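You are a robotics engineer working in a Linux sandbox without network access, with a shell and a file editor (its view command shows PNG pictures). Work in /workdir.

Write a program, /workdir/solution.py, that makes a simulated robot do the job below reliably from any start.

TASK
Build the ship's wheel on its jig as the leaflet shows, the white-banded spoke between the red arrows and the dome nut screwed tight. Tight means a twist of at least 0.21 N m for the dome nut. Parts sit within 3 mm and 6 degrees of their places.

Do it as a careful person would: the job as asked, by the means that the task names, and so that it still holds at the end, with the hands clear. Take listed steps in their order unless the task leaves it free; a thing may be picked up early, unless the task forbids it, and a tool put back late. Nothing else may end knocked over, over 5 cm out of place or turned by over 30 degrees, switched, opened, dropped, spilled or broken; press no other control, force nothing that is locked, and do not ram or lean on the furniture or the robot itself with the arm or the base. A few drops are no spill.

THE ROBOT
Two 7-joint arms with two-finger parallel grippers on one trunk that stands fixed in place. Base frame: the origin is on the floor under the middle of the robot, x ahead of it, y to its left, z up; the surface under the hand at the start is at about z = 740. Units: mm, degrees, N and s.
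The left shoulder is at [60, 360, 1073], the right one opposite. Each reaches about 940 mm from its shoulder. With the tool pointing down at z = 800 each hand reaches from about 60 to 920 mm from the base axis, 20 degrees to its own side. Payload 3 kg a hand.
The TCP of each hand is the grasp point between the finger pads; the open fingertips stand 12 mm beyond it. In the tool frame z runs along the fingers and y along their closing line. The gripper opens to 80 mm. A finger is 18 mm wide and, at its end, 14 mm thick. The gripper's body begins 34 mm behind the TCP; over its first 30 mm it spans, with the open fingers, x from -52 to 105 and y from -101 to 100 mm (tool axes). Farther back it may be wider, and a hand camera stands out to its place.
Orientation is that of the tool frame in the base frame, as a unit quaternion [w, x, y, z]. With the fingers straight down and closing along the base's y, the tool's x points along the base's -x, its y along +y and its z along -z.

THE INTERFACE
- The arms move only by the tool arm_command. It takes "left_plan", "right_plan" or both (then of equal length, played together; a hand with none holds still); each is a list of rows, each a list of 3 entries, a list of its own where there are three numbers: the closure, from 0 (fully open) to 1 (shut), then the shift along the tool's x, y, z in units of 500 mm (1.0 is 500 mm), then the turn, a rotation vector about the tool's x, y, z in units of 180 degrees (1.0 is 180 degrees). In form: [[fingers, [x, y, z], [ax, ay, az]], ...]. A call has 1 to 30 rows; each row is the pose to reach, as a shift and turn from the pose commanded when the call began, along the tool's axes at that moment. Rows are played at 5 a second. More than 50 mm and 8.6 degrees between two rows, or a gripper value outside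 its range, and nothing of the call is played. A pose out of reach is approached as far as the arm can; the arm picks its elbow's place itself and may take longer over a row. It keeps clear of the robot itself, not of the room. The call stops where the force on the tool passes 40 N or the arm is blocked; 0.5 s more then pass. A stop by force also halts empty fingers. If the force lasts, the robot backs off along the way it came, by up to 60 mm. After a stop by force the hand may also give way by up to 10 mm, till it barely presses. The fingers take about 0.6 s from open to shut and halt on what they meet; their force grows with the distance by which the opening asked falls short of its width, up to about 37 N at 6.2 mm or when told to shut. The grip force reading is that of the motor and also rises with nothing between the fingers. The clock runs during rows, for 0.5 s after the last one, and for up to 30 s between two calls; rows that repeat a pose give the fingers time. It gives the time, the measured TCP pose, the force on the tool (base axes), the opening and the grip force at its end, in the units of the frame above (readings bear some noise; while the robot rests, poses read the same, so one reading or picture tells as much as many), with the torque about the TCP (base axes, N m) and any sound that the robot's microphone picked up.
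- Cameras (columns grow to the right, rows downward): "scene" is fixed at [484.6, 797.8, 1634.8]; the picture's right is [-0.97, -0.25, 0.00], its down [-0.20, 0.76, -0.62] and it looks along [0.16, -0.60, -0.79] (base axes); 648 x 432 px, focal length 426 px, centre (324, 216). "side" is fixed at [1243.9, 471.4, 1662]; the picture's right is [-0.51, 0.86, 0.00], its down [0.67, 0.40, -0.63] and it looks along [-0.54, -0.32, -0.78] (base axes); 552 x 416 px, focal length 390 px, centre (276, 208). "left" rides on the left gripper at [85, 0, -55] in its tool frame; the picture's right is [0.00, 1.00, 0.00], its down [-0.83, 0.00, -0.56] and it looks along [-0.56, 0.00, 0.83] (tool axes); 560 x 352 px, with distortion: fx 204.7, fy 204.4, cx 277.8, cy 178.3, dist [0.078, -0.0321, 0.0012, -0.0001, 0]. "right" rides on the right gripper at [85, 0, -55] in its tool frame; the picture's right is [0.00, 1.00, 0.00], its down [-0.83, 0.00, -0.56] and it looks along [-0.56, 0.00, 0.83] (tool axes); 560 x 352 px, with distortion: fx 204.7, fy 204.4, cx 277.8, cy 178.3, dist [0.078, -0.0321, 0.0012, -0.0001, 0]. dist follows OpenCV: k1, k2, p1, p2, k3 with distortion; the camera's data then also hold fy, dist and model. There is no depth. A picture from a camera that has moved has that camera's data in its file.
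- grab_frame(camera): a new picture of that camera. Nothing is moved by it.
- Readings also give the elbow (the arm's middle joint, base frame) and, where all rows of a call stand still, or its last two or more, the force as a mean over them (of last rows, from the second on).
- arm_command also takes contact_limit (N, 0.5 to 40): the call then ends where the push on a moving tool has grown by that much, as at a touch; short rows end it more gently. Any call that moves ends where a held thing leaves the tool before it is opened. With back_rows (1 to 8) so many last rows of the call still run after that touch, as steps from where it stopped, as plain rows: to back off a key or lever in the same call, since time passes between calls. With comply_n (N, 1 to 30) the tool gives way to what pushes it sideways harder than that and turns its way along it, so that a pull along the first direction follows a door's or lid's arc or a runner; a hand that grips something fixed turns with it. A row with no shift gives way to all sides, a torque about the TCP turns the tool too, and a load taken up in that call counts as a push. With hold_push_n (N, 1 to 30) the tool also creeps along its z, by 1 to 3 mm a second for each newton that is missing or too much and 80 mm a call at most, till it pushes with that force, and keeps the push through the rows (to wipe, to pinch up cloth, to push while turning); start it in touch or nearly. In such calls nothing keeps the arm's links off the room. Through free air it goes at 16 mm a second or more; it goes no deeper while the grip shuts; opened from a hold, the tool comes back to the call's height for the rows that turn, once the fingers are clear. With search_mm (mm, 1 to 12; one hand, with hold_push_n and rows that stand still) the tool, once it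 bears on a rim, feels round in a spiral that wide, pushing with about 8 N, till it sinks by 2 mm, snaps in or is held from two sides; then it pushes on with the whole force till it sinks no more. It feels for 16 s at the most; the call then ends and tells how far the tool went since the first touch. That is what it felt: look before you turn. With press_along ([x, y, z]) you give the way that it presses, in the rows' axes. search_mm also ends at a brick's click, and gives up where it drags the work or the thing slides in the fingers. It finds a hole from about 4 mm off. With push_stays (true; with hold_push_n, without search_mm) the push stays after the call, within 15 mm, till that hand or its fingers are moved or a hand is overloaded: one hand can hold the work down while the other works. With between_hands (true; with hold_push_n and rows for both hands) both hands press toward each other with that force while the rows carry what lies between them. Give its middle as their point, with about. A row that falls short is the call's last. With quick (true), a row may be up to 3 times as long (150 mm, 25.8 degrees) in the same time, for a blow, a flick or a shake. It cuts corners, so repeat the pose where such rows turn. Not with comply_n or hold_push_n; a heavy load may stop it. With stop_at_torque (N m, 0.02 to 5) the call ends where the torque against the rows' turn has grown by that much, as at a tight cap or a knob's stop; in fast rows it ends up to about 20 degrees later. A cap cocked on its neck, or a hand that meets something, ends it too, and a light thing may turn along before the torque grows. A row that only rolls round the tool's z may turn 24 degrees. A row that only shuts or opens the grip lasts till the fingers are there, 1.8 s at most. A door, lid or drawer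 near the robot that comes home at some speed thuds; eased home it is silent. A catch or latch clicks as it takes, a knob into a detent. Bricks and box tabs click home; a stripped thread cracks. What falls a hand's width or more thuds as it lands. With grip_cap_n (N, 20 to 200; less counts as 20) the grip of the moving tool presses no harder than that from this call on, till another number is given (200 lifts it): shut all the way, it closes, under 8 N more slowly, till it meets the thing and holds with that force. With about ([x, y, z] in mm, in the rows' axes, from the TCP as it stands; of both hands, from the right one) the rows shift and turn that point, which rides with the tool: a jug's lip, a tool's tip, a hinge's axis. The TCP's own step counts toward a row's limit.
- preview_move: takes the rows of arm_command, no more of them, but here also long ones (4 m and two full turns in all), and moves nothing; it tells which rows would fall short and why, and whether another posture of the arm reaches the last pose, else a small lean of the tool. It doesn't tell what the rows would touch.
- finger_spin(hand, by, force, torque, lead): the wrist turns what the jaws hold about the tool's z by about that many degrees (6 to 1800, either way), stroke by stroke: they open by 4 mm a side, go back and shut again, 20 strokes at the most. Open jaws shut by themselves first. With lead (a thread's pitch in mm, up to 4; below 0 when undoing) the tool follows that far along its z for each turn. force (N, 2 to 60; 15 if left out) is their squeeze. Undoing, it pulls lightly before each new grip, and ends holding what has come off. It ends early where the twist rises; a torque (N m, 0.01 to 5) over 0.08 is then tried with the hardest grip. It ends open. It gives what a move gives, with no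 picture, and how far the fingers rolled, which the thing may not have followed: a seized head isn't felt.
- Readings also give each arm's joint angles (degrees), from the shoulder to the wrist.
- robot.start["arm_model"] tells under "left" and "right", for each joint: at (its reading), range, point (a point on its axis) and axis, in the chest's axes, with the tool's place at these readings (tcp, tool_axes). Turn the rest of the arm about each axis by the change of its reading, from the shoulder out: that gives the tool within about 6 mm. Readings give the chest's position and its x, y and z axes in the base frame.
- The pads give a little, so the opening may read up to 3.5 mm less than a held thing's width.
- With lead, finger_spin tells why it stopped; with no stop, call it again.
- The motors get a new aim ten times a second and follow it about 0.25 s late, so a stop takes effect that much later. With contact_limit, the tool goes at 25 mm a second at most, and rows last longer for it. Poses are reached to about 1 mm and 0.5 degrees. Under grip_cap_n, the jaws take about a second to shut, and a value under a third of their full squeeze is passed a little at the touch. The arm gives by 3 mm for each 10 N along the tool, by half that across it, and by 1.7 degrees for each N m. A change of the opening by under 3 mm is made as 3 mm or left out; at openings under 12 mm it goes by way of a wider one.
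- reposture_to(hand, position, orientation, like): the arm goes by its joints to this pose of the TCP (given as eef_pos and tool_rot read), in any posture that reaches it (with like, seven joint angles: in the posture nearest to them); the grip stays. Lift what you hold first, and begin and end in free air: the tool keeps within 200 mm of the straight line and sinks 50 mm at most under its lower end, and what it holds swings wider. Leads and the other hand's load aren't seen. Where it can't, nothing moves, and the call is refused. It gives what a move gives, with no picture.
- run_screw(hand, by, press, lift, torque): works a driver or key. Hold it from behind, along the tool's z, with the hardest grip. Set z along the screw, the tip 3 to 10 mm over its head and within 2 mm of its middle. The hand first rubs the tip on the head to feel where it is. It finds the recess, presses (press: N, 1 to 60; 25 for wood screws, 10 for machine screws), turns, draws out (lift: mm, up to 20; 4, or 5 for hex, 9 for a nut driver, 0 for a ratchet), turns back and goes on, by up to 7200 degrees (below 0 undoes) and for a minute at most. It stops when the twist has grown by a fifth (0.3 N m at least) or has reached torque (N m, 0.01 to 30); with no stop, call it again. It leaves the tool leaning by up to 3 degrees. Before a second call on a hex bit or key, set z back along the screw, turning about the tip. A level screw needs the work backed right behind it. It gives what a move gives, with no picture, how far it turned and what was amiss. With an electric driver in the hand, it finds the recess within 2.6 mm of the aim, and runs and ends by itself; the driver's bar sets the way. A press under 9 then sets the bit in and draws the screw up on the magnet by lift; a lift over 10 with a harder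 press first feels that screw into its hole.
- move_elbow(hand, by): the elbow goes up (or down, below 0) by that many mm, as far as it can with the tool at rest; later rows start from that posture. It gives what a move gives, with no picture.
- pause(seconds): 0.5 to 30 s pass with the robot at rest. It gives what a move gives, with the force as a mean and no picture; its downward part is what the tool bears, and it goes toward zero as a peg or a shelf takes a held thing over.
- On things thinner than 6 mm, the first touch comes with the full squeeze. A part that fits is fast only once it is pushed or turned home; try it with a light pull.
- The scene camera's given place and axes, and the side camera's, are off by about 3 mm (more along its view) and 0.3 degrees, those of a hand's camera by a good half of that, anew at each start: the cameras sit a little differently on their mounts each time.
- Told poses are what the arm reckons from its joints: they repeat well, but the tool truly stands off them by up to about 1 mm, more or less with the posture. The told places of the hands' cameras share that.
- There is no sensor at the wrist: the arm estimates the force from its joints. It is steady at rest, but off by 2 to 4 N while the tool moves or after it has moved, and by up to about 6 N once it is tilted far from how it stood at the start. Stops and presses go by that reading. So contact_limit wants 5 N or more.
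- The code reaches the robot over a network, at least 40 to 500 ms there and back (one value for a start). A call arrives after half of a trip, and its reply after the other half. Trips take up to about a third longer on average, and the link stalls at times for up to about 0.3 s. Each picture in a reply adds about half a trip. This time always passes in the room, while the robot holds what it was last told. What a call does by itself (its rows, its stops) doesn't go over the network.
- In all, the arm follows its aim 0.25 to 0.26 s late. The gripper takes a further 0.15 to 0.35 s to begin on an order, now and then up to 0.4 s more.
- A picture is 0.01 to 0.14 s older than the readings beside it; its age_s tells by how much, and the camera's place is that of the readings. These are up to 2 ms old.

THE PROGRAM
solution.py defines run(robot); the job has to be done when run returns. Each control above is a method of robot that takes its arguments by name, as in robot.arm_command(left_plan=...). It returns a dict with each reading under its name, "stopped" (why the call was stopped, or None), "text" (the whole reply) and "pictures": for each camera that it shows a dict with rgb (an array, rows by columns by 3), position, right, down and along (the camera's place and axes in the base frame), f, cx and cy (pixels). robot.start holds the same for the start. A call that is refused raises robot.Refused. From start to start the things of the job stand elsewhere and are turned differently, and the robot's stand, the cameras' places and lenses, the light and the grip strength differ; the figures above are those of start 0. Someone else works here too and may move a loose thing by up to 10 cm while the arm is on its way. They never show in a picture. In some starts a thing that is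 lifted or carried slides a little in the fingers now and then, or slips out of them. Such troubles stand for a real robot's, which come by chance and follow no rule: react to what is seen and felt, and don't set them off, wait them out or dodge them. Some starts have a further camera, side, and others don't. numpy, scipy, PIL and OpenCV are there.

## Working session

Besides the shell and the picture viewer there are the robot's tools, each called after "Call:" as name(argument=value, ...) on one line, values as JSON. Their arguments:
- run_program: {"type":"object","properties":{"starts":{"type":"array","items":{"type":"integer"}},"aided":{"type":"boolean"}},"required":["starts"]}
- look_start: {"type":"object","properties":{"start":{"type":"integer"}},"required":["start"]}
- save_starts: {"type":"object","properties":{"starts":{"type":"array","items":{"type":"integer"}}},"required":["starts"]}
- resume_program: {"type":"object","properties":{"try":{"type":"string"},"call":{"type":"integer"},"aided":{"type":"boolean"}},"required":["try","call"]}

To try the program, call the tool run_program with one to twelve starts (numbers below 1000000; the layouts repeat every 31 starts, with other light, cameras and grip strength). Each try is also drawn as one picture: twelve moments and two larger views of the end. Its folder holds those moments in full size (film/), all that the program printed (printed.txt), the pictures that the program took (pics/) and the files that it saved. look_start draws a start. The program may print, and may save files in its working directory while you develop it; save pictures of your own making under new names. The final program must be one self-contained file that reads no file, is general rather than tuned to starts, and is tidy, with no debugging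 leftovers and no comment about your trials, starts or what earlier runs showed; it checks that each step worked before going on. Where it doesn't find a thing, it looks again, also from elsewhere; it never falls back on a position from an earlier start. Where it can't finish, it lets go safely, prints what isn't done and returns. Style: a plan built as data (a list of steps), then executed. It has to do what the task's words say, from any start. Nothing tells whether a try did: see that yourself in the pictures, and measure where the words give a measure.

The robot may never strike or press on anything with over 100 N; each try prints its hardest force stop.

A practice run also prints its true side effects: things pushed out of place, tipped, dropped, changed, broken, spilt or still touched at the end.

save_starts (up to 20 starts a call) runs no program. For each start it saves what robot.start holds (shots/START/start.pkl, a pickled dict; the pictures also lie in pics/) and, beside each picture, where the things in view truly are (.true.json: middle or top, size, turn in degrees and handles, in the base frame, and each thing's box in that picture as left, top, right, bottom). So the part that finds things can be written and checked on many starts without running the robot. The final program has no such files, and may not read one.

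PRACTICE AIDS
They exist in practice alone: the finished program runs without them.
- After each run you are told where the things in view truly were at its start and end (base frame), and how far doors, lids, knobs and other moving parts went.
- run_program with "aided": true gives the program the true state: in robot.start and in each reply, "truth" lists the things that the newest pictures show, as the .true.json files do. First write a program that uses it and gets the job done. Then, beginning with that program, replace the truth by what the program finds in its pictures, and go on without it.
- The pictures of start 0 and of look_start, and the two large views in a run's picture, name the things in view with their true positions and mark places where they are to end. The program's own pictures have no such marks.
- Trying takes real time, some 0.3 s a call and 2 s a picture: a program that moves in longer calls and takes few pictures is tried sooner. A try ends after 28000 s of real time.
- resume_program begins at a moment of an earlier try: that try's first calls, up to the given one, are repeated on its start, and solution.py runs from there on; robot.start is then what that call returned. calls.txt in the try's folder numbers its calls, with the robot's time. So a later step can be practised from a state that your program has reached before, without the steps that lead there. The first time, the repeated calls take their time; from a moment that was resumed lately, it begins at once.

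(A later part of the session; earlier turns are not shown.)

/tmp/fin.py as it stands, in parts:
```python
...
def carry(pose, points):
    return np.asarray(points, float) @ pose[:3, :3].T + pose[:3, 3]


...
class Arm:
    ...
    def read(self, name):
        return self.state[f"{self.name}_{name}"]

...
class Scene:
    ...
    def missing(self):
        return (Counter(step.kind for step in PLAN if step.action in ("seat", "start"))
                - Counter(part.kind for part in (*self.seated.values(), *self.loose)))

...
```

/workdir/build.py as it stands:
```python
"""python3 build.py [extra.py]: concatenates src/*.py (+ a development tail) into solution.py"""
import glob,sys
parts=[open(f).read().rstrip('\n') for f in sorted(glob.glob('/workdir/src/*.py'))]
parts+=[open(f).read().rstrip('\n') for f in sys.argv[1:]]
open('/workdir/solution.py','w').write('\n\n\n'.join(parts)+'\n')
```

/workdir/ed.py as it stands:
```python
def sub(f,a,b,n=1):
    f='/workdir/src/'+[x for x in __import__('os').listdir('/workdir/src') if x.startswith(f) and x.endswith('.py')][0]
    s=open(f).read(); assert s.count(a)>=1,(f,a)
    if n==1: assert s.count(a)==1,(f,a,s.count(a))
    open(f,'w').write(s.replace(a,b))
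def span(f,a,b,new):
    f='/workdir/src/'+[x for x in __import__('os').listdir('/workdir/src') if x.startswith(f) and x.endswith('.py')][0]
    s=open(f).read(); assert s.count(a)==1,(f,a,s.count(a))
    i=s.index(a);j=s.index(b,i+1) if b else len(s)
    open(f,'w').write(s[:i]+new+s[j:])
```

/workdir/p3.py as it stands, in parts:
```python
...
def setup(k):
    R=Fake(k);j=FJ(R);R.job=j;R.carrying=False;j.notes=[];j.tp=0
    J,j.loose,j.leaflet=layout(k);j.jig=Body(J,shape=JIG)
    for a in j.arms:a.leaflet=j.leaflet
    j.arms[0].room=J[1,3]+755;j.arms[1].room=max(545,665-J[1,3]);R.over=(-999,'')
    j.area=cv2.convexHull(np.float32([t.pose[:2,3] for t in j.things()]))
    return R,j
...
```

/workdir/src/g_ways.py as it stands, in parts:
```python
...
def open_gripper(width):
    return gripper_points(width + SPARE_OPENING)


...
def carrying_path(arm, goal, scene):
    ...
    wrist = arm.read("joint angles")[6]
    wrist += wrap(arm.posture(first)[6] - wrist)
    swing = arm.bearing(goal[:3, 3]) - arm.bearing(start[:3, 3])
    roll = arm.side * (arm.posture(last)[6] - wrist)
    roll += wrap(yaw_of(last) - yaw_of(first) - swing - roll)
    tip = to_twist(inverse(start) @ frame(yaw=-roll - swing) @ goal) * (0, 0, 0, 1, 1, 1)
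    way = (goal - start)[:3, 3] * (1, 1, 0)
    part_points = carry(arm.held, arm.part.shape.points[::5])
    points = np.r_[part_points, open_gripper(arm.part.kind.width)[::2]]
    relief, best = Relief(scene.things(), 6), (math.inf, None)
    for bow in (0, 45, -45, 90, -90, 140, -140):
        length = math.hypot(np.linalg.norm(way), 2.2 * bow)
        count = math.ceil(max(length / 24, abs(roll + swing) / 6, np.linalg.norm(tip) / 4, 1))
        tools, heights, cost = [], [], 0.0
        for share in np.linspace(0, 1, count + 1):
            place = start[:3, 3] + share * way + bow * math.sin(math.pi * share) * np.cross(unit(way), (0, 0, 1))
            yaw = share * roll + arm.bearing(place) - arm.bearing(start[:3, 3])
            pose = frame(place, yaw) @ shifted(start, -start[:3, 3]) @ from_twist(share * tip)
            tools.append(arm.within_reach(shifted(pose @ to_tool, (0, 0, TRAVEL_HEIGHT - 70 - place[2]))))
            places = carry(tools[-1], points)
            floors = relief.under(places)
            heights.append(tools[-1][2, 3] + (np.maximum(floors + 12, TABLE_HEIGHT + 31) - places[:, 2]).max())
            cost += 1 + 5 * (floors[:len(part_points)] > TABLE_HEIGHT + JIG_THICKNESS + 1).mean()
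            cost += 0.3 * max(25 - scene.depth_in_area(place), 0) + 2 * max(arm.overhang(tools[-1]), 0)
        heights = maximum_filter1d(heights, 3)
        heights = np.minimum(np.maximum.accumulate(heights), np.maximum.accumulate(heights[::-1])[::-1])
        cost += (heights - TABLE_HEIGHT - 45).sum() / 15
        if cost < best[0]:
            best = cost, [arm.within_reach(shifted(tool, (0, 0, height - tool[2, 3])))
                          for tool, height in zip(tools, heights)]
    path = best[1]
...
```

```bash
cd /workdir && python3 - <<'E'
from ed import *
sub('g','''    points = np.r_[part_points, open_gripper(arm.part.kind.width)[::2]]
''','''    points, of_part = np.r_[part_points, open_gripper(arm.part.kind.width)[::2]], slice(len(part_points))
''')
sub('g','''            places = carry(tools[-1], points)
''','''            places = carry(tools[-1], points)
            places[of_part, 2] = places[of_part, 2].min()   # its lowest point has to clear all that is under it
''')
sub('g','floors[:len(part_points)]','floors[of_part]')
E
python3 p6.py; (python3 p3.py 0 > o0.txt & python3 p3.py 1 > o1.txt; wait); cat o0.txt o1.txt | cut -c1-200
```

```text
dome nut 49 [ 9.8 10.  10.  10.  10.  10.  10.  10. ] end height [831. 831. 831.]
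cap 60 [10.1 10.1 10.4 10.6 10.7 10.7 11.  11.1] end height [836. 836. 838.]
hub 60 [10.4 12.  12.  12.  12.  12.  12.  12. ] end height [847. 847. 849.]
spoke 56 [2.9 4.6 4.7 5.5 5.7 6.7 7.  7.1] end height [814. 814. 833.]
segment 53 [ 5.9  8.3  8.4 10.8 11.1 11.1 11.1 11.1] end height [800. 800. 803.]
0 [685. 120.] leaflet undone 0 worst (2.5, 'seat the segment at 202.5 degrees', False) over (5, 'seat the hub') J7 [-164.  101.] rows 1442 7s path 0.0 []
2 [635.  70.] leaflet undone 0 worst (2.5, 'seat the spoke at 270 degrees', False) over (-76, 'seat the segment at 247.5 degrees') J7 [-157.  107.] rows 1436 6s path 0.1 []
4 [685.  70.] leaflet undone 0 worst (2.5, 'seat the segment at 292.5 degrees', False) over (-74, 'seat the cap') J7 [-206.  105.] rows 1564 10s path 0.1 ['spoke at 270/seg:RELAY1', 'spoke at 315/spo:
6 [585. 120.] leaflet undone 0 worst (2.5, 'seat the segment at 337.5 degrees', False) over (-44, 'seat the segment at 337.5 degrees') J7 [-196.  103.] rows 1531 14s path 0.0 ['segment at 67.5/seg:REL
8 [585.  70.] leaflet undone 0 worst (2.5, 'seat the segment at 337.5 degrees', False) over (-87, 'seat the segment at 157.5 degrees') J7 [-144.   97.] rows 1493 12s path 0.0 [' /dom:RELAY16']
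10 [585. 120.] leaflet undone 0 worst (2.5, 'seat the segment at 247.5 degrees', False) over (-48, 'seat the segment at 202.5 degrees') J7 [-149.  103.] rows 1557 15s path 0.0 ['spoke at 315/spo:RELAY
12 [635. 120.] leaflet undone 0 worst (2.5, 'seat the segment at 337.5 degrees', False) over (-17, 'seat the segment at 337.5 degrees') J7 [-169.  102.] rows 1458 6s path 0.1 []
14 [685.  70.] leaflet undone 0 worst (2.5, 'seat the segment at 292.5 degrees', False) over (-55, 'seat the segment at 337.5 degrees') J7 [-201.  122.] rows 1435 6s path 0.0 ['segment at 22.5/seg:47'
16 [685. 120.] leaflet undone 0 worst (2.5, 'seat the segment at 202.5 degrees', False) over (-48, 'seat the segment at 202.5 degrees') J7 [-155.  101.] rows 1485 7s path 0.0 ['spoke at 225/dom:RELAY4
18 [685. 120.] leaflet undone 0 worst (2.5, 'seat the white-banded spoke at 0 degrees', False) over (-71, 'seat the segment at 157.5 degrees') J7 [-180.  101.] rows 1625 19s path 0.1 ['spoke at 45/spo
20 [635.  70.] leaflet undone 0 worst (2.3, 'seat the segment at 337.5 degrees', False) over (-29, 'seat the segment at 247.5 degrees') J7 [-202.  107.] rows 1536 11s path 0.1 ['segment at 337.5/seg:R
22 [735.  70.] leaflet undone 0 worst (1.7, 'seat the segment at 337.5 degrees', False) over (-74, 'seat the cap') J7 [-205.  132.] rows 1703 19s path 0.2 ['spoke at 225/dom:RELAY7', 'spoke at 315/spo
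24 [685.  70.] leaflet undone 0 worst (2.5, 'seat the white-banded spoke at 0 degrees', False) over (-71, 'seat the segment at 202.5 degrees') J7 [-159.  105.] rows 1486 8s path 0.1 ['spoke at 270/seg
26 [685. 120.] leaflet undone 0 worst (2.5, 'seat the segment at 202.5 degrees', False) over (-43, 'seat the segment at 112.5 degrees') J7 [-175.  108.] rows 1564 12s path 0.2 ['spoke at 135/spo:RELAY
28 [485. 120.] leaflet undone 3 worst (2.5, 'seat the segment at 292.5 degrees', False) over (-25, 'seat the segment at 247.5 degrees') J7 [-189.  106.] rows 1400 6s path 0.0 []
30 [585. 120.] leaflet undone 0 worst (0.6, 'seat the spoke at 225 degrees', False) over (7, 'seat the hub') J7 [-149.  103.] rows 1453 7s path 0.1 []
1 [535.  70.] leaflet undone 0 worst (2.5, 'seat the segment at 337.5 degrees', False) over (-31, 'seat the segment at 247.5 degrees') J7 [-141.   79.] rows 1471 6s path 0.0 []
3 [585. 120.] leaflet undone 0 worst (2.5, 'seat the segment at 157.5 degrees', False) over (-78, 'seat the cap') J7 [-149.  103.] rows 1449 6s path 0.0 []
5 [485. 120.] leaflet undone 0 worst (2.5, 'seat the segment at 247.5 degrees', False) over (-74, 'seat the cap') J7 [-115.  106.] rows 1443 6s path 0.0 []
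7 [585. 120.] leaflet undone 0 worst (2.5, 'seat the segment at 337.5 degrees', False) over (-4, 'seat the hub') J7 [-176.  106.] rows 1630 12s path 0.1 ['spoke at 270/seg:RELAY2', 'spoke at 225/dom:R
9 [585. 120.] leaflet undone 0 worst (2.5, 'seat the segment at 157.5 degrees', False) over (8, 'seat the hub') J7 [-150.  103.] rows 1463 6s path 0.0 []
11 [685. 120.] leaflet undone 0 worst (2.5, 'seat the spoke at 180 degrees', False) over (-70, 'seat the segment at 202.5 degrees') J7 [-172.  101.] rows 1544 15s path 0.0 ['spoke at 135/spo:RELAY49',
13 [485. 120.] leaflet undone 6 worst (2.5, 'seat the spoke at 315 degrees', False) over (-74, 'seat the segment at 202.5 degrees') J7 [-102.  106.] rows 1255 6s path 0.0 ['spoke at 270/seg:RELAY2']
15 [735.  20.] leaflet undone 0 worst (1.8, 'seat the white-banded spoke at 0 degrees', False) over (-90, 'seat the segment at 202.5 degrees') J7 [-203.  131.] rows 1518 10s path 0.3 ['spoke at 315/sp
17 [635. 120.] leaflet undone 0 worst (2.5, 'seat the segment at 247.5 degrees', False) over (-67, 'seat the segment at 202.5 degrees') J7 [-177.  102.] rows 1481 8s path 0.0 ['spoke at 90/spo:RELAY1'
19 [485.  20.] leaflet undone 0 worst (0.3, 'seat the spoke at 225 degrees', False) over (-31, 'seat the segment at 202.5 degrees') J7 [-150.   94.] rows 1460 6s path 0.1 []
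21 [635.  70.] leaflet undone 0 worst (2.5, 'seat the segment at 247.5 degrees', False) over (-65, 'seat the segment at 157.5 degrees') J7 [-178.  107.] rows 1491 8s path 0.0 ['spoke at 180/seg:RELAY6
23 [635. 120.] leaflet undone 0 worst (2.5, 'seat the spoke at 135 degrees', False) over (-50, 'seat the segment at 202.5 degrees') J7 [-152.  102.] rows 1428 6s path 0.0 []
25 [535.  70.] leaflet undone 0 worst (2.5, 'seat the segment at 202.5 degrees', False) over (-73, 'seat the segment at 337.5 degrees') J7 [-197.  104.] rows 1465 6s path 0.0 []
27 [685. 120.] leaflet undone 0 worst (2.5, 'seat the segment at 157.5 degrees', False) over (-92, 'seat the segment at 247.5 degrees') J7 [-192.  101.] rows 1531 16s path 0.0 ['spoke at 180/seg:RELAY
29 [535.  70.] leaflet undone 0 worst (2.5, 'seat the segment at 337.5 degrees', False) over (-70, 'seat the segment at 157.5 degrees') J7 [-148.  101.] rows 1440 6s path 0.0 []
```

```bash
cd /workdir && cat > /tmp/q.py <<'E'
import sys;sys.argv=['x'];__name__='q'
exec(open('/workdir/p3.py').read())
for k in (13,28):
    R,j=setup(k);print(k,{a.name:n for a,n in j.missing().items()})
E
python3 /tmp/q.py; python3 build.py devtail.py && python3 final.py /tmp/fin.py
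```

```text
13 {'segment': 1}
28 {'dome nut': 1}
unused def run
1933 lines
```

Call:
run_program(starts=[138,20,153,154,155,156,157,158,159,160,161,162])

```text
start 138: the program ran to its end; ended at 1031 s after 421 calls; force stops 0; side effects: none; picture: runs/040_start138/film.png
truly, at the start (base frame, mm): wheel hub middle [832.0, -135.0, 758.0], turned 176.0 degrees; wheel spoke middle [733.0, 392.0, 751.0], turned 88.0 degrees; rim segment middle [507.0, -235.0, 750.0], turned 23.0 degrees; wheel spoke middle [588.0, 378.0, 751.0], turned -90.0 degrees; rim segment middle [509.0, -334.0, 750.0], turned 127.0 degrees; king spoke middle [641.0, 421.0, 751.0], turned 86.0 degrees; rim segment middle [686.0, -212.0, 750.0], turned -13.0 degrees; wheel spoke middle [867.0, 375.0, 751.0], turned 57.0 degrees; rim segment middle [572.0, -417.0, 750.0], turned 79.0 degrees; wheel spoke middle [485.0, 381.0, 751.0], turned -88.0 degrees; rim segment middle [621.0, -159.0, 750.0], turned -9.0 degrees; wheel spoke middle [693.0, 387.0, 751.0], turned -90.0 degrees; rim segment middle [645.0, -313.0, 750.0], turned 3.0 degrees; wheel spoke middle [775.0, 386.0, 751.0], turned -90.0 degrees; rim segment middle [776.0, -258.0, 750.0], turned 61.0 degrees; wheel spoke middle [541.0, 350.0, 751.0], turned 96.0 degrees
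truly, at the end (base frame, mm): wheel hub middle [685.0, 70.0, 770.0], turned -90.0 degrees; wheel spoke middle [685.0, 173.0, 763.0], turned 91.0 degrees; rim segment middle [793.0, 26.0, 762.0], turned -23.0 degrees; wheel spoke middle [759.0, 143.0, 763.0], turned 45.0 degrees; rim segment middle [577.0, 25.0, 762.0], turned -157.0 degrees; king spoke middle [789.0, 70.0, 763.0], turned 0.0 degrees; rim segment middle [794.0, 114.0, 762.0], turned 22.0 degrees; wheel spoke middle [758.0, -3.0, 763.0], turned -45.0 degrees; rim segment middle [577.0, 114.0, 762.0], turned 158.0 degrees; wheel spoke middle [685.0, -34.0, 763.0], turned -90.0 degrees; rim segment middle [730.0, 178.0, 762.0], turned 68.0 degrees; wheel spoke middle [581.0, 69.0, 763.0], turned 180.0 degrees; rim segment middle [729.0, -38.0, 762.0], turned -67.0 degrees; wheel spoke middle [612.0, -3.0, 763.0], turned -135.0 degrees; rim segment middle [640.0, 178.0, 762.0], turned 112.0 degrees; wheel spoke middle [612.0, 143.0, 763.0], turned 135.0 degrees
seat the hub: the fingers did not get hold of the hub

start 20: the program ran to its end; ended at 1064 s after 402 calls; force stops 0; side effects: none; picture: runs/040_start20/film.png
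truly, at the start (base frame, mm): wheel hub middle [723.0, -161.0, 758.0], turned 178.0 degrees; wheel spoke middle [677.0, 370.0, 751.0], turned 91.0 degrees; rim segment middle [448.0, -139.0, 750.0], turned 2.0 degrees; wheel spoke middle [541.0, 380.0, 751.0], turned -90.0 degrees; rim segment middle [563.0, -442.0, 750.0], turned 67.0 degrees; king spoke middle [589.0, 414.0, 751.0], turned 90.0 degrees; rim segment middle [452.0, -426.0, 750.0], turned 15.0 degrees; wheel spoke middle [825.0, 341.0, 751.0], turned -103.0 degrees; rim segment middle [471.0, -272.0, 750.0], turned -104.0 degrees; wheel spoke middle [445.0, 363.0, 751.0], turned -85.0 degrees; rim segment middle [822.0, -55.0, 750.0], turned -180.0 degrees; wheel spoke middle [635.0, 374.0, 751.0], turned -89.0 degrees; rim segment middle [571.0, -294.0, 750.0], turned 30.0 degrees; wheel spoke middle [749.0, 351.0, 751.0], turned -94.0 degrees; rim segment middle [606.0, -175.0, 750.0], turned -153.0 degrees; wheel spoke middle [497.0, 430.0, 751.0], turned 86.0 degrees
truly, at the end (base frame, mm): wheel hub middle [635.0, 70.0, 770.0], turned -180.0 degrees; wheel spoke middle [562.0, 143.0, 763.0], turned 135.0 degrees; rim segment middle [743.0, 115.0, 762.0], turned 22.0 degrees; wheel spoke middle [709.0, 143.0, 763.0], turned 45.0 degrees; rim segment middle [527.0, 24.0, 762.0], turned -157.0 degrees; king spoke middle [739.0, 70.0, 763.0], turned 0.0 degrees; rim segment middle [743.0, 25.0, 762.0], turned -23.0 degrees; wheel spoke middle [532.0, 70.0, 763.0], turned -180.0 degrees; rim segment middle [680.0, -38.0, 762.0], turned -68.0 degrees; wheel spoke middle [635.0, -34.0, 763.0], turned -90.0 degrees; rim segment middle [590.0, -38.0, 762.0], turned -112.0 degrees; wheel spoke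 middle [708.0, -3.0, 763.0], turned -45.0 degrees; rim segment middle [591.0, 178.0, 762.0], turned 112.0 degrees; wheel spoke middle [561.0, -4.0, 763.0], turned -135.0 degrees; rim segment middle [680.0, 178.0, 762.0], turned 67.0 degrees; wheel spoke middle [635.0, 173.0, 763.0], turned 90.0 degrees

start 153: the program ran to its end; ended at 908 s after 392 calls; force stops 0; side effects: none; picture: runs/040_start153/film.png
truly, at the start (base frame, mm): wheel hub middle [684.0, -86.0, 758.0], turned 84.0 degrees; wheel spoke middle [578.0, 446.0, 751.0], turned 89.0 degrees; rim segment middle [352.0, -195.0, 750.0], turned -10.0 degrees; wheel spoke middle [443.0, 402.0, 751.0], turned -87.0 degrees; rim segment middle [354.0, -315.0, 750.0], turned -13.0 degrees; king spoke middle [494.0, 408.0, 751.0], turned 88.0 degrees; rim segment middle [462.0, -219.0, 750.0], turned -120.0 degrees; wheel spoke middle [722.0, 363.0, 751.0], turned 93.0 degrees; rim segment middle [549.0, -332.0, 750.0], turned 20.0 degrees; wheel spoke middle [352.0, 430.0, 751.0], turned -95.0 degrees; rim segment middle [642.0, -397.0, 750.0], turned -49.0 degrees; wheel spoke middle [535.0, 409.0, 751.0], turned -91.0 degrees; rim segment middle [432.0, -318.0, 750.0], turned 0.0 degrees; wheel spoke middle [663.0, 324.0, 751.0], turned -87.0 degrees; rim segment middle [554.0, -218.0, 750.0], turned 9.0 degrees; wheel spoke middle [397.0, 414.0, 751.0], turned 90.0 degrees
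truly, at the end (base frame, mm): wheel hub middle [535.0, 70.0, 770.0], turned 90.0 degrees; wheel spoke middle [608.0, 143.0, 763.0], turned 45.0 degrees; rim segment middle [579.0, -38.0, 762.0], turned -68.0 degrees; wheel spoke middle [462.0, -3.0, 763.0], turned -135.0 degrees; rim segment middle [490.0, -38.0, 762.0], turned -113.0 degrees; king spoke middle [639.0, 70.0, 763.0], turned 0.0 degrees; rim segment middle [427.0, 25.0, 762.0], turned -157.0 degrees; wheel spoke middle [608.0, -4.0, 763.0], turned -45.0 degrees; rim segment middle [581.0, 178.0, 762.0], turned 68.0 degrees; wheel spoke middle [462.0, 144.0, 763.0], turned 135.0 degrees; rim segment middle [644.0, 24.0, 762.0], turned -24.0 degrees; wheel spoke middle [432.0, 69.0, 763.0], turned -180.0 degrees; rim segment middle [491.0, 179.0, 762.0], turned 112.0 degrees; wheel spoke middle [535.0, -34.0, 763.0], turned -90.0 degrees; rim segment middle [644.0, 114.0, 762.0], turned 22.0 degrees; wheel spoke middle [536.0, 173.0, 763.0], turned 90.0 degrees

start 154: the program ran to its end; ended at 932 s after 398 calls; force stops 0; side effects: none; picture: runs/040_start154/film.png
truly, at the start (base frame, mm): wheel hub middle [708.0, -92.0, 758.0], turned 114.0 degrees; wheel spoke middle [625.0, 430.0, 751.0], turned 88.0 degrees; rim segment middle [400.0, -157.0, 750.0], turned 12.0 degrees; wheel spoke middle [493.0, 436.0, 751.0], turned -90.0 degrees; rim segment middle [406.0, -300.0, 750.0], turned -4.0 degrees; king spoke middle [537.0, 463.0, 751.0], turned 94.0 degrees; rim segment middle [471.0, -122.0, 750.0], turned 2.0 degrees; wheel spoke middle [759.0, 438.0, 751.0], turned 85.0 degrees; rim segment middle [512.0, -265.0, 750.0], turned -6.0 degrees; wheel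 spoke middle [389.0, 433.0, 751.0], turned -88.0 degrees; rim segment middle [533.0, -133.0, 750.0], turned 10.0 degrees; wheel spoke middle [584.0, 436.0, 751.0], turned -90.0 degrees; rim segment middle [611.0, -381.0, 750.0], turned -68.0 degrees; wheel spoke middle [689.0, 378.0, 751.0], turned -102.0 degrees; rim segment middle [606.0, -156.0, 750.0], turned 158.0 degrees; wheel spoke middle [452.0, 416.0, 751.0], turned 88.0 degrees
truly, at the end (base frame, mm): wheel hub middle [585.0, 120.0, 770.0], turned 90.0 degrees; wheel spoke middle [585.0, 17.0, 763.0], turned -90.0 degrees; rim segment middle [540.0, 229.0, 762.0], turned 112.0 degrees; wheel spoke middle [512.0, 46.0, 763.0], turned -135.0 degrees; rim segment middle [540.0, 12.0, 762.0], turned -112.0 degrees; king spoke middle [688.0, 120.0, 763.0], turned 0.0 degrees; rim segment middle [693.0, 165.0, 762.0], turned 23.0 degrees; wheel spoke middle [584.0, 224.0, 763.0], turned 90.0 degrees; rim segment middle [693.0, 75.0, 762.0], turned -22.0 degrees; wheel spoke middle [512.0, 194.0, 763.0], turned 135.0 degrees; rim segment middle [629.0, 229.0, 762.0], turned 67.0 degrees; wheel spoke middle [658.0, 193.0, 763.0], turned 45.0 degrees; rim segment middle [629.0, 12.0, 762.0], turned -68.0 degrees; wheel spoke middle [482.0, 120.0, 763.0], turned 180.0 degrees; rim segment middle [477.0, 165.0, 762.0], turned 158.0 degrees; wheel spoke middle [658.0, 47.0, 763.0], turned -45.0 degrees

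start 155: the program ran to its end; ended at 868 s after 415 calls; force stops 0; side effects: none; picture: runs/040_start155/film.png
truly, at the start (base frame, mm): wheel hub middle [791.0, -93.0, 758.0], turned 5.0 degrees; wheel spoke middle [732.0, 451.0, 751.0], turned 89.0 degrees; rim segment middle [502.0, -221.0, 750.0], turned 164.0 degrees; wheel spoke middle [593.0, 386.0, 751.0], turned -94.0 degrees; rim segment middle [623.0, -426.0, 750.0], turned 56.0 degrees; king spoke middle [642.0, 489.0, 751.0], turned 90.0 degrees; rim segment middle [563.0, -112.0, 750.0], turned -3.0 degrees; wheel spoke middle [851.0, 463.0, 751.0], turned -113.0 degrees; rim segment middle [576.0, -231.0, 750.0], turned 11.0 degrees; wheel spoke middle [488.0, 432.0, 751.0], turned -86.0 degrees; rim segment middle [503.0, -29.0, 750.0], turned -11.0 degrees; wheel spoke middle [688.0, 439.0, 751.0], turned -90.0 degrees; rim segment middle [635.0, -270.0, 750.0], turned -4.0 degrees; wheel spoke middle [775.0, 436.0, 751.0], turned -90.0 degrees; rim segment middle [676.0, -155.0, 750.0], turned -2.0 degrees; wheel spoke middle [548.0, 464.0, 751.0], turned 90.0 degrees
truly, at the end (base frame, mm): wheel hub middle [685.0, 120.0, 770.0], turned 90.0 degrees; wheel spoke middle [684.0, 223.0, 763.0], turned 90.0 degrees; rim segment middle [577.0, 75.0, 762.0], turned -158.0 degrees; wheel spoke middle [581.0, 119.0, 763.0], turned -180.0 degrees; rim segment middle [576.0, 164.0, 762.0], turned 158.0 degrees; king spoke middle [788.0, 120.0, 763.0], turned 0.0 degrees; rim segment middle [729.0, 227.0, 762.0], turned 68.0 degrees; wheel spoke middle [611.0, 47.0, 763.0], turned -135.0 degrees; rim segment middle [640.0, 228.0, 762.0], turned 113.0 degrees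; wheel spoke middle [684.0, 16.0, 763.0], turned -90.0 degrees; rim segment middle [792.0, 165.0, 762.0], turned 22.0 degrees; wheel spoke middle [612.0, 193.0, 763.0], turned 135.0 degrees; rim segment middle [639.0, 12.0, 762.0], turned -113.0 degrees; wheel spoke middle [758.0, 47.0, 763.0], turned -45.0 degrees; rim segment middle [793.0, 75.0, 762.0], turned -22.0 degrees; wheel spoke middle [758.0, 193.0, 763.0], turned 45.0 degrees
seat the hub: the fingers did not get hold of the hub

start 156: the program ran to its end; ended at 927 s after 401 calls; force stops 0; side effects: none; picture: runs/040_start156/film.png
truly, at the start (base frame, mm): wheel hub middle [677.0, -119.0, 758.0], turned -173.0 degrees; wheel spoke middle [587.0, 451.0, 751.0], turned 89.0 degrees; rim segment middle [335.0, -183.0, 750.0], turned 5.0 degrees; wheel spoke middle [443.0, 386.0, 751.0], turned -90.0 degrees; rim segment middle [406.0, -304.0, 750.0], turned 0.0 degrees; king spoke middle [488.0, 411.0, 751.0], turned 88.0 degrees; rim segment middle [488.0, -168.0, 750.0], turned -5.0 degrees; wheel spoke middle [719.0, 410.0, 751.0], turned 120.0 degrees; rim segment middle [435.0, -440.0, 750.0], turned -152.0 degrees; wheel spoke middle [342.0, 400.0, 751.0], turned -88.0 degrees; rim segment middle [577.0, -243.0, 750.0], turned 53.0 degrees; wheel spoke middle [541.0, 378.0, 751.0], turned -87.0 degrees; rim segment middle [486.0, -306.0, 750.0], turned -3.0 degrees; wheel spoke middle [625.0, 386.0, 751.0], turned -90.0 degrees; rim segment middle [804.0, -205.0, 750.0], turned -51.0 degrees; wheel spoke middle [398.0, 426.0, 751.0], turned 87.0 degrees
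truly, at the end (base frame, mm): wheel hub middle [535.0, 70.0, 770.0], turned 180.0 degrees; wheel spoke middle [607.0, 142.0, 763.0], turned 45.0 degrees; rim segment middle [490.0, 178.0, 762.0], turned 113.0 degrees; wheel spoke middle [535.0, -33.0, 763.0], turned -90.0 degrees; rim segment middle [580.0, 178.0, 762.0], turned 67.0 degrees; king spoke middle [639.0, 70.0, 763.0], turned 0.0 degrees; rim segment middle [643.0, 25.0, 762.0], turned -23.0 degrees; wheel spoke middle [535.0, 173.0, 763.0], turned 90.0 degrees; rim segment middle [489.0, -38.0, 762.0], turned -112.0 degrees; wheel spoke middle [462.0, 143.0, 763.0], turned 135.0 degrees; rim segment middle [427.0, 114.0, 762.0], turned 158.0 degrees; wheel spoke middle [431.0, 69.0, 763.0], turned -180.0 degrees; rim segment middle [643.0, 114.0, 762.0], turned 23.0 degrees; wheel spoke middle [461.0, -3.0, 763.0], turned -135.0 degrees; rim segment middle [580.0, -38.0, 762.0], turned -68.0 degrees; wheel spoke middle [608.0, -3.0, 763.0], turned -45.0 degrees

start 157: the program ran to its end; ended at 902 s after 432 calls; force stops 0; side effects: none; picture: runs/040_start157/film.png
truly, at the start (base frame, mm): wheel hub middle [757.0, -158.0, 758.0], turned 10.0 degrees; wheel spoke middle [681.0, 399.0, 751.0], turned 85.0 degrees; rim segment middle [459.0, -160.0, 750.0], turned -9.0 degrees; wheel spoke middle [543.0, 386.0, 751.0], turned -90.0 degrees; rim segment middle [441.0, -267.0, 750.0], turned -11.0 degrees; king spoke middle [587.0, 396.0, 751.0], turned 90.0 degrees; rim segment middle [529.0, -159.0, 750.0], turned 2.0 degrees; wheel spoke middle [857.0, 340.0, 751.0], turned 125.0 degrees; rim segment middle [504.0, -316.0, 750.0], turned 11.0 degrees; wheel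 spoke middle [446.0, 287.0, 751.0], turned -84.0 degrees; rim segment middle [588.0, -171.0, 750.0], turned -2.0 degrees; wheel spoke middle [634.0, 386.0, 751.0], turned -90.0 degrees; rim segment middle [589.0, -343.0, 750.0], turned 5.0 degrees; wheel spoke middle [741.0, 377.0, 751.0], turned -88.0 degrees; rim segment middle [656.0, -204.0, 750.0], turned 20.0 degrees; wheel spoke middle [498.0, 414.0, 751.0], turned 90.0 degrees
truly, at the end (base frame, mm): wheel hub middle [635.0, 70.0, 770.0], turned 0.0 degrees; wheel spoke middle [708.0, 143.0, 763.0], turned 45.0 degrees; rim segment middle [743.0, 24.0, 762.0], turned -22.0 degrees; wheel spoke middle [532.0, 69.0, 763.0], turned -180.0 degrees; rim segment middle [680.0, -38.0, 762.0], turned -67.0 degrees; king spoke middle [738.0, 70.0, 763.0], turned 0.0 degrees; rim segment middle [679.0, 179.0, 762.0], turned 67.0 degrees; wheel spoke middle [562.0, 143.0, 763.0], turned 135.0 degrees; rim segment middle [527.0, 24.0, 762.0], turned -157.0 degrees; wheel spoke middle [635.0, -34.0, 763.0], turned -90.0 degrees; rim segment middle [743.0, 115.0, 762.0], turned 22.0 degrees; wheel spoke middle [562.0, -4.0, 763.0], turned -135.0 degrees; rim segment middle [591.0, 179.0, 762.0], turned 112.0 degrees; wheel spoke middle [708.0, -4.0, 763.0], turned -45.0 degrees; rim segment middle [527.0, 114.0, 762.0], turned 158.0 degrees; wheel spoke middle [635.0, 173.0, 763.0], turned 90.0 degrees
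seat the spoke at 180 degrees: the spoke slipped out of the fingers
seat the segment at 202.5 degrees: the segment slipped out of the fingers

start 158: the program ran to its end; ended at 923 s after 395 calls; force stops 0; side effects: none; picture: runs/040_start158/film.png
truly, at the start (base frame, mm): wheel hub middle [708.0, -45.0, 758.0], turned 150.0 degrees; wheel spoke middle [636.0, 471.0, 751.0], turned 91.0 degrees; rim segment middle [391.0, -156.0, 750.0], turned -3.0 degrees; wheel spoke middle [492.0, 392.0, 751.0], turned -88.0 degrees; rim segment middle [401.0, -285.0, 750.0], turned 7.0 degrees; king spoke middle [537.0, 448.0, 751.0], turned 93.0 degrees; rim segment middle [453.0, -176.0, 750.0], turned -1.0 degrees; wheel spoke middle [731.0, 491.0, 751.0], turned 81.0 degrees; rim segment middle [519.0, -276.0, 750.0], turned 14.0 degrees; wheel spoke middle [387.0, 423.0, 751.0], turned -96.0 degrees; rim segment middle [528.0, -169.0, 750.0], turned -18.0 degrees; wheel spoke middle [584.0, 436.0, 751.0], turned -90.0 degrees; rim segment middle [661.0, -181.0, 750.0], turned -28.0 degrees; wheel spoke middle [675.0, 436.0, 751.0], turned -90.0 degrees; rim segment middle [850.0, -173.0, 750.0], turned 145.0 degrees; wheel spoke middle [446.0, 479.0, 751.0], turned 88.0 degrees
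truly, at the end (base frame, mm): wheel hub middle [585.0, 120.0, 770.0], turned -180.0 degrees; wheel spoke middle [585.0, 223.0, 763.0], turned 90.0 degrees; rim segment middle [540.0, 228.0, 762.0], turned 112.0 degrees; wheel spoke middle [585.0, 17.0, 763.0], turned -90.0 degrees; rim segment middle [540.0, 12.0, 762.0], turned -113.0 degrees; king spoke middle [688.0, 120.0, 763.0], turned 0.0 degrees; rim segment middle [630.0, 228.0, 762.0], turned 68.0 degrees; wheel spoke middle [658.0, 194.0, 763.0], turned 45.0 degrees; rim segment middle [693.0, 75.0, 762.0], turned -23.0 degrees; wheel spoke middle [512.0, 193.0, 763.0], turned 135.0 degrees; rim segment middle [692.0, 166.0, 762.0], turned 22.0 degrees; wheel spoke middle [512.0, 47.0, 763.0], turned -135.0 degrees; rim segment middle [629.0, 11.0, 762.0], turned -68.0 degrees; wheel spoke middle [482.0, 120.0, 763.0], turned -180.0 degrees; rim segment middle [477.0, 75.0, 762.0], turned -158.0 degrees; wheel spoke middle [658.0, 47.0, 763.0], turned -45.0 degrees

start 159: the program ran to its end; ended at 970 s after 459 calls; force stops 0; side effects: none; picture: runs/040_start159/film.png
truly, at the start (base frame, mm): wheel hub middle [842.0, -160.0, 758.0], turned -33.0 degrees; wheel spoke middle [730.0, 414.0, 751.0], turned 90.0 degrees; rim segment middle [504.0, -160.0, 750.0], turned -166.0 degrees; wheel spoke middle [589.0, 420.0, 751.0], turned -92.0 degrees; rim segment middle [505.0, -269.0, 750.0], turned 14.0 degrees; king spoke middle [636.0, 450.0, 751.0], turned 89.0 degrees; rim segment middle [618.0, -158.0, 750.0], turned 168.0 degrees; wheel spoke middle [867.0, 338.0, 751.0], turned 74.0 degrees; rim segment middle [575.0, -322.0, 750.0], turned 177.0 degrees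; wheel spoke middle [487.0, 353.0, 751.0], turned -96.0 degrees; rim segment middle [655.0, -293.0, 750.0], turned -53.0 degrees; wheel spoke middle [686.0, 371.0, 751.0], turned -90.0 degrees; rim segment middle [690.0, -417.0, 750.0], turned -142.0 degrees; wheel spoke middle [791.0, 311.0, 751.0], turned -95.0 degrees; rim segment middle [684.0, -161.0, 750.0], turned -13.0 degrees; wheel spoke middle [542.0, 413.0, 751.0], turned 89.0 degrees
truly, at the end (base frame, mm): wheel hub middle [685.0, 70.0, 770.0], turned 0.0 degrees; wheel spoke middle [686.0, 173.0, 763.0], turned 90.0 degrees; rim segment middle [793.0, 115.0, 762.0], turned 23.0 degrees; wheel spoke middle [613.0, 143.0, 763.0], turned 135.0 degrees; rim segment middle [641.0, 178.0, 762.0], turned 112.0 degrees; king spoke middle [788.0, 70.0, 763.0], turned 0.0 degrees; rim segment middle [731.0, 178.0, 762.0], turned 67.0 degrees; wheel spoke middle [758.0, -3.0, 763.0], turned -45.0 degrees; rim segment middle [577.0, 24.0, 762.0], turned -157.0 degrees; wheel spoke middle [612.0, -4.0, 763.0], turned -135.0 degrees; rim segment middle [730.0, -38.0, 762.0], turned -67.0 degrees; wheel spoke middle [582.0, 70.0, 763.0], turned -180.0 degrees; rim segment middle [641.0, -39.0, 762.0], turned -112.0 degrees; wheel spoke middle [686.0, -34.0, 763.0], turned -90.0 degrees; rim segment middle [793.0, 26.0, 762.0], turned -23.0 degrees; wheel spoke middle [759.0, 143.0, 763.0], turned 45.0 degrees
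seat the spoke at 270 degrees: the spoke is no longer where it was

start 160: the program ran to its end; ended at 955 s after 417 calls; force stops 0; side effects: none; picture: runs/040_start160/film.png
truly, at the start (base frame, mm): wheel hub middle [613.0, -122.0, 758.0], turned 30.0 degrees; wheel spoke middle [530.0, 464.0, 751.0], turned 90.0 degrees; rim segment middle [291.0, -126.0, 750.0], turned 0.0 degrees; wheel spoke middle [397.0, 422.0, 751.0], turned -92.0 degrees; rim segment middle [303.0, -250.0, 750.0], turned -175.0 degrees; king spoke middle [439.0, 464.0, 751.0], turned 90.0 degrees; rim segment middle [412.0, -104.0, 750.0], turned 152.0 degrees; wheel spoke middle [615.0, 501.0, 751.0], turned 90.0 degrees; rim segment middle [374.0, -218.0, 750.0], turned -9.0 degrees; wheel spoke middle [304.0, 462.0, 751.0], turned -90.0 degrees; rim segment middle [402.0, -349.0, 750.0], turned -61.0 degrees; wheel spoke middle [490.0, 456.0, 751.0], turned -90.0 degrees; rim segment middle [461.0, -247.0, 750.0], turned 41.0 degrees; wheel spoke middle [570.0, 424.0, 751.0], turned -88.0 degrees; rim segment middle [514.0, -110.0, 750.0], turned -13.0 degrees; wheel spoke middle [347.0, 468.0, 751.0], turned 92.0 degrees
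truly, at the end (base frame, mm): wheel hub middle [485.0, 120.0, 770.0], turned 0.0 degrees; wheel spoke middle [485.0, 224.0, 763.0], turned 90.0 degrees; rim segment middle [441.0, 228.0, 762.0], turned 113.0 degrees; wheel spoke middle [382.0, 120.0, 763.0], turned -180.0 degrees; rim segment middle [377.0, 75.0, 762.0], turned -158.0 degrees; king spoke middle [588.0, 120.0, 763.0], turned 0.0 degrees; rim segment middle [378.0, 165.0, 762.0], turned 158.0 degrees; wheel spoke middle [558.0, 193.0, 763.0], turned 45.0 degrees; rim segment middle [530.0, 12.0, 762.0], turned -68.0 degrees; wheel spoke middle [413.0, 193.0, 763.0], turned 135.0 degrees; rim segment middle [440.0, 12.0, 762.0], turned -113.0 degrees; wheel spoke middle [412.0, 47.0, 763.0], turned -135.0 degrees; rim segment middle [593.0, 164.0, 762.0], turned 22.0 degrees; wheel spoke middle [485.0, 17.0, 763.0], turned -90.0 degrees; rim segment middle [529.0, 229.0, 762.0], turned 68.0 degrees; wheel spoke middle [558.0, 46.0, 763.0], turned -45.0 degrees
tighten the dome nut: the dome nut is not seen in its place

start 161: the program ran to its end; ended at 1144 s after 522 calls; force stops 0; side effects: none; picture: runs/040_start161/film.png
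truly, at the start (base frame, mm): wheel hub middle [745.0, -83.0, 758.0], turned -122.0 degrees; wheel spoke middle [630.0, 452.0, 751.0], turned 92.0 degrees; rim segment middle [437.0, -147.0, 750.0], turned 108.0 degrees; wheel spoke middle [492.0, 411.0, 751.0], turned -93.0 degrees; rim segment middle [407.0, -365.0, 750.0], turned -50.0 degrees; king spoke middle [539.0, 464.0, 751.0], turned 90.0 degrees; rim segment middle [725.0, -342.0, 750.0], turned -136.0 degrees; wheel spoke middle [764.0, 469.0, 751.0], turned 99.0 degrees; rim segment middle [396.0, -259.0, 750.0], turned 8.0 degrees; wheel spoke middle [392.0, 432.0, 751.0], turned -94.0 degrees; rim segment middle [583.0, -396.0, 750.0], turned -70.0 degrees; wheel spoke middle [584.0, 431.0, 751.0], turned -90.0 degrees; rim segment middle [487.0, -238.0, 750.0], turned -17.0 degrees; wheel spoke middle [686.0, 403.0, 751.0], turned -89.0 degrees; rim segment middle [608.0, -130.0, 750.0], turned 21.0 degrees; wheel spoke middle [437.0, 460.0, 751.0], turned 91.0 degrees
truly, at the end (base frame, mm): wheel hub middle [585.0, 120.0, 770.0], turned -90.0 degrees; wheel spoke middle [658.0, 194.0, 763.0], turned 45.0 degrees; rim segment middle [540.0, 228.0, 762.0], turned 112.0 degrees; wheel spoke middle [482.0, 120.0, 763.0], turned -180.0 degrees; rim segment middle [540.0, 12.0, 762.0], turned -111.0 degrees; king spoke middle [689.0, 120.0, 763.0], turned 0.0 degrees; rim segment middle [477.0, 164.0, 762.0], turned 158.0 degrees; wheel spoke middle [585.0, 224.0, 763.0], turned 90.0 degrees; rim segment middle [630.0, 229.0, 762.0], turned 68.0 degrees; wheel spoke middle [512.0, 193.0, 763.0], turned 135.0 degrees; rim segment middle [629.0, 12.0, 762.0], turned -68.0 degrees; wheel spoke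 middle [511.0, 47.0, 763.0], turned -135.0 degrees; rim segment middle [693.0, 74.0, 762.0], turned -23.0 degrees; wheel spoke middle [584.0, 17.0, 763.0], turned -90.0 degrees; rim segment middle [693.0, 166.0, 762.0], turned 22.0 degrees; wheel spoke middle [658.0, 47.0, 763.0], turned -45.0 degrees
seat the segment at 67.5 degrees: the segment slipped out of the fingers
seat the segment at 67.5 degrees: the segment is no longer where it was
seat the segment at 247.5 degrees: the segment slipped out of the fingers

start 162: the program ran to its end; ended at 1009 s after 474 calls; force stops 0; side effects: none; picture: runs/040_start162/film.png
truly, at the start (base frame, mm): wheel hub middle [738.0, -63.0, 758.0], turned 90.0 degrees; wheel spoke middle [628.0, 487.0, 751.0], turned 94.0 degrees; rim segment middle [471.0, -109.0, 750.0], turned 126.0 degrees; wheel spoke middle [493.0, 456.0, 751.0], turned -89.0 degrees; rim segment middle [400.0, -372.0, 750.0], turned 15.0 degrees; king spoke middle [534.0, 467.0, 751.0], turned 89.0 degrees; rim segment middle [426.0, -289.0, 750.0], turned -79.0 degrees; wheel spoke middle [741.0, 452.0, 751.0], turned 81.0 degrees; rim segment middle [572.0, -366.0, 750.0], turned 50.0 degrees; wheel spoke middle [389.0, 311.0, 751.0], turned -92.0 degrees; rim segment middle [601.0, -82.0, 750.0], turned -110.0 degrees; wheel spoke middle [582.0, 482.0, 751.0], turned -89.0 degrees; rim segment middle [858.0, -158.0, 750.0], turned 101.0 degrees; wheel spoke middle [686.0, 394.0, 751.0], turned -89.0 degrees; rim segment middle [379.0, 22.0, 750.0], turned -172.0 degrees; wheel spoke middle [442.0, 435.0, 751.0], turned 95.0 degrees
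truly, at the end (base frame, mm): wheel hub middle [585.0, 120.0, 770.0], turned 90.0 degrees; wheel spoke middle [512.0, 194.0, 763.0], turned 135.0 degrees; rim segment middle [540.0, 228.0, 762.0], turned 112.0 degrees; wheel spoke middle [512.0, 47.0, 763.0], turned -135.0 degrees; rim segment middle [629.0, 228.0, 762.0], turned 68.0 degrees; king spoke middle [689.0, 120.0, 763.0], turned -1.0 degrees; rim segment middle [630.0, 11.0, 762.0], turned -67.0 degrees; wheel spoke middle [658.0, 193.0, 763.0], turned 45.0 degrees; rim segment middle [693.0, 74.0, 762.0], turned -23.0 degrees; wheel spoke middle [658.0, 47.0, 763.0], turned -45.0 degrees; rim segment middle [693.0, 166.0, 762.0], turned 23.0 degrees; wheel spoke middle [481.0, 120.0, 763.0], turned -180.0 degrees; rim segment middle [540.0, 12.0, 762.0], turned -113.0 degrees; wheel spoke middle [585.0, 16.0, 763.0], turned -90.0 degrees; rim segment middle [477.0, 166.0, 762.0], turned 157.0 degrees; wheel spoke middle [584.0, 224.0, 763.0], turned 90.0 degrees
seat the spoke at 225 degrees: the spoke is no longer where it was
```

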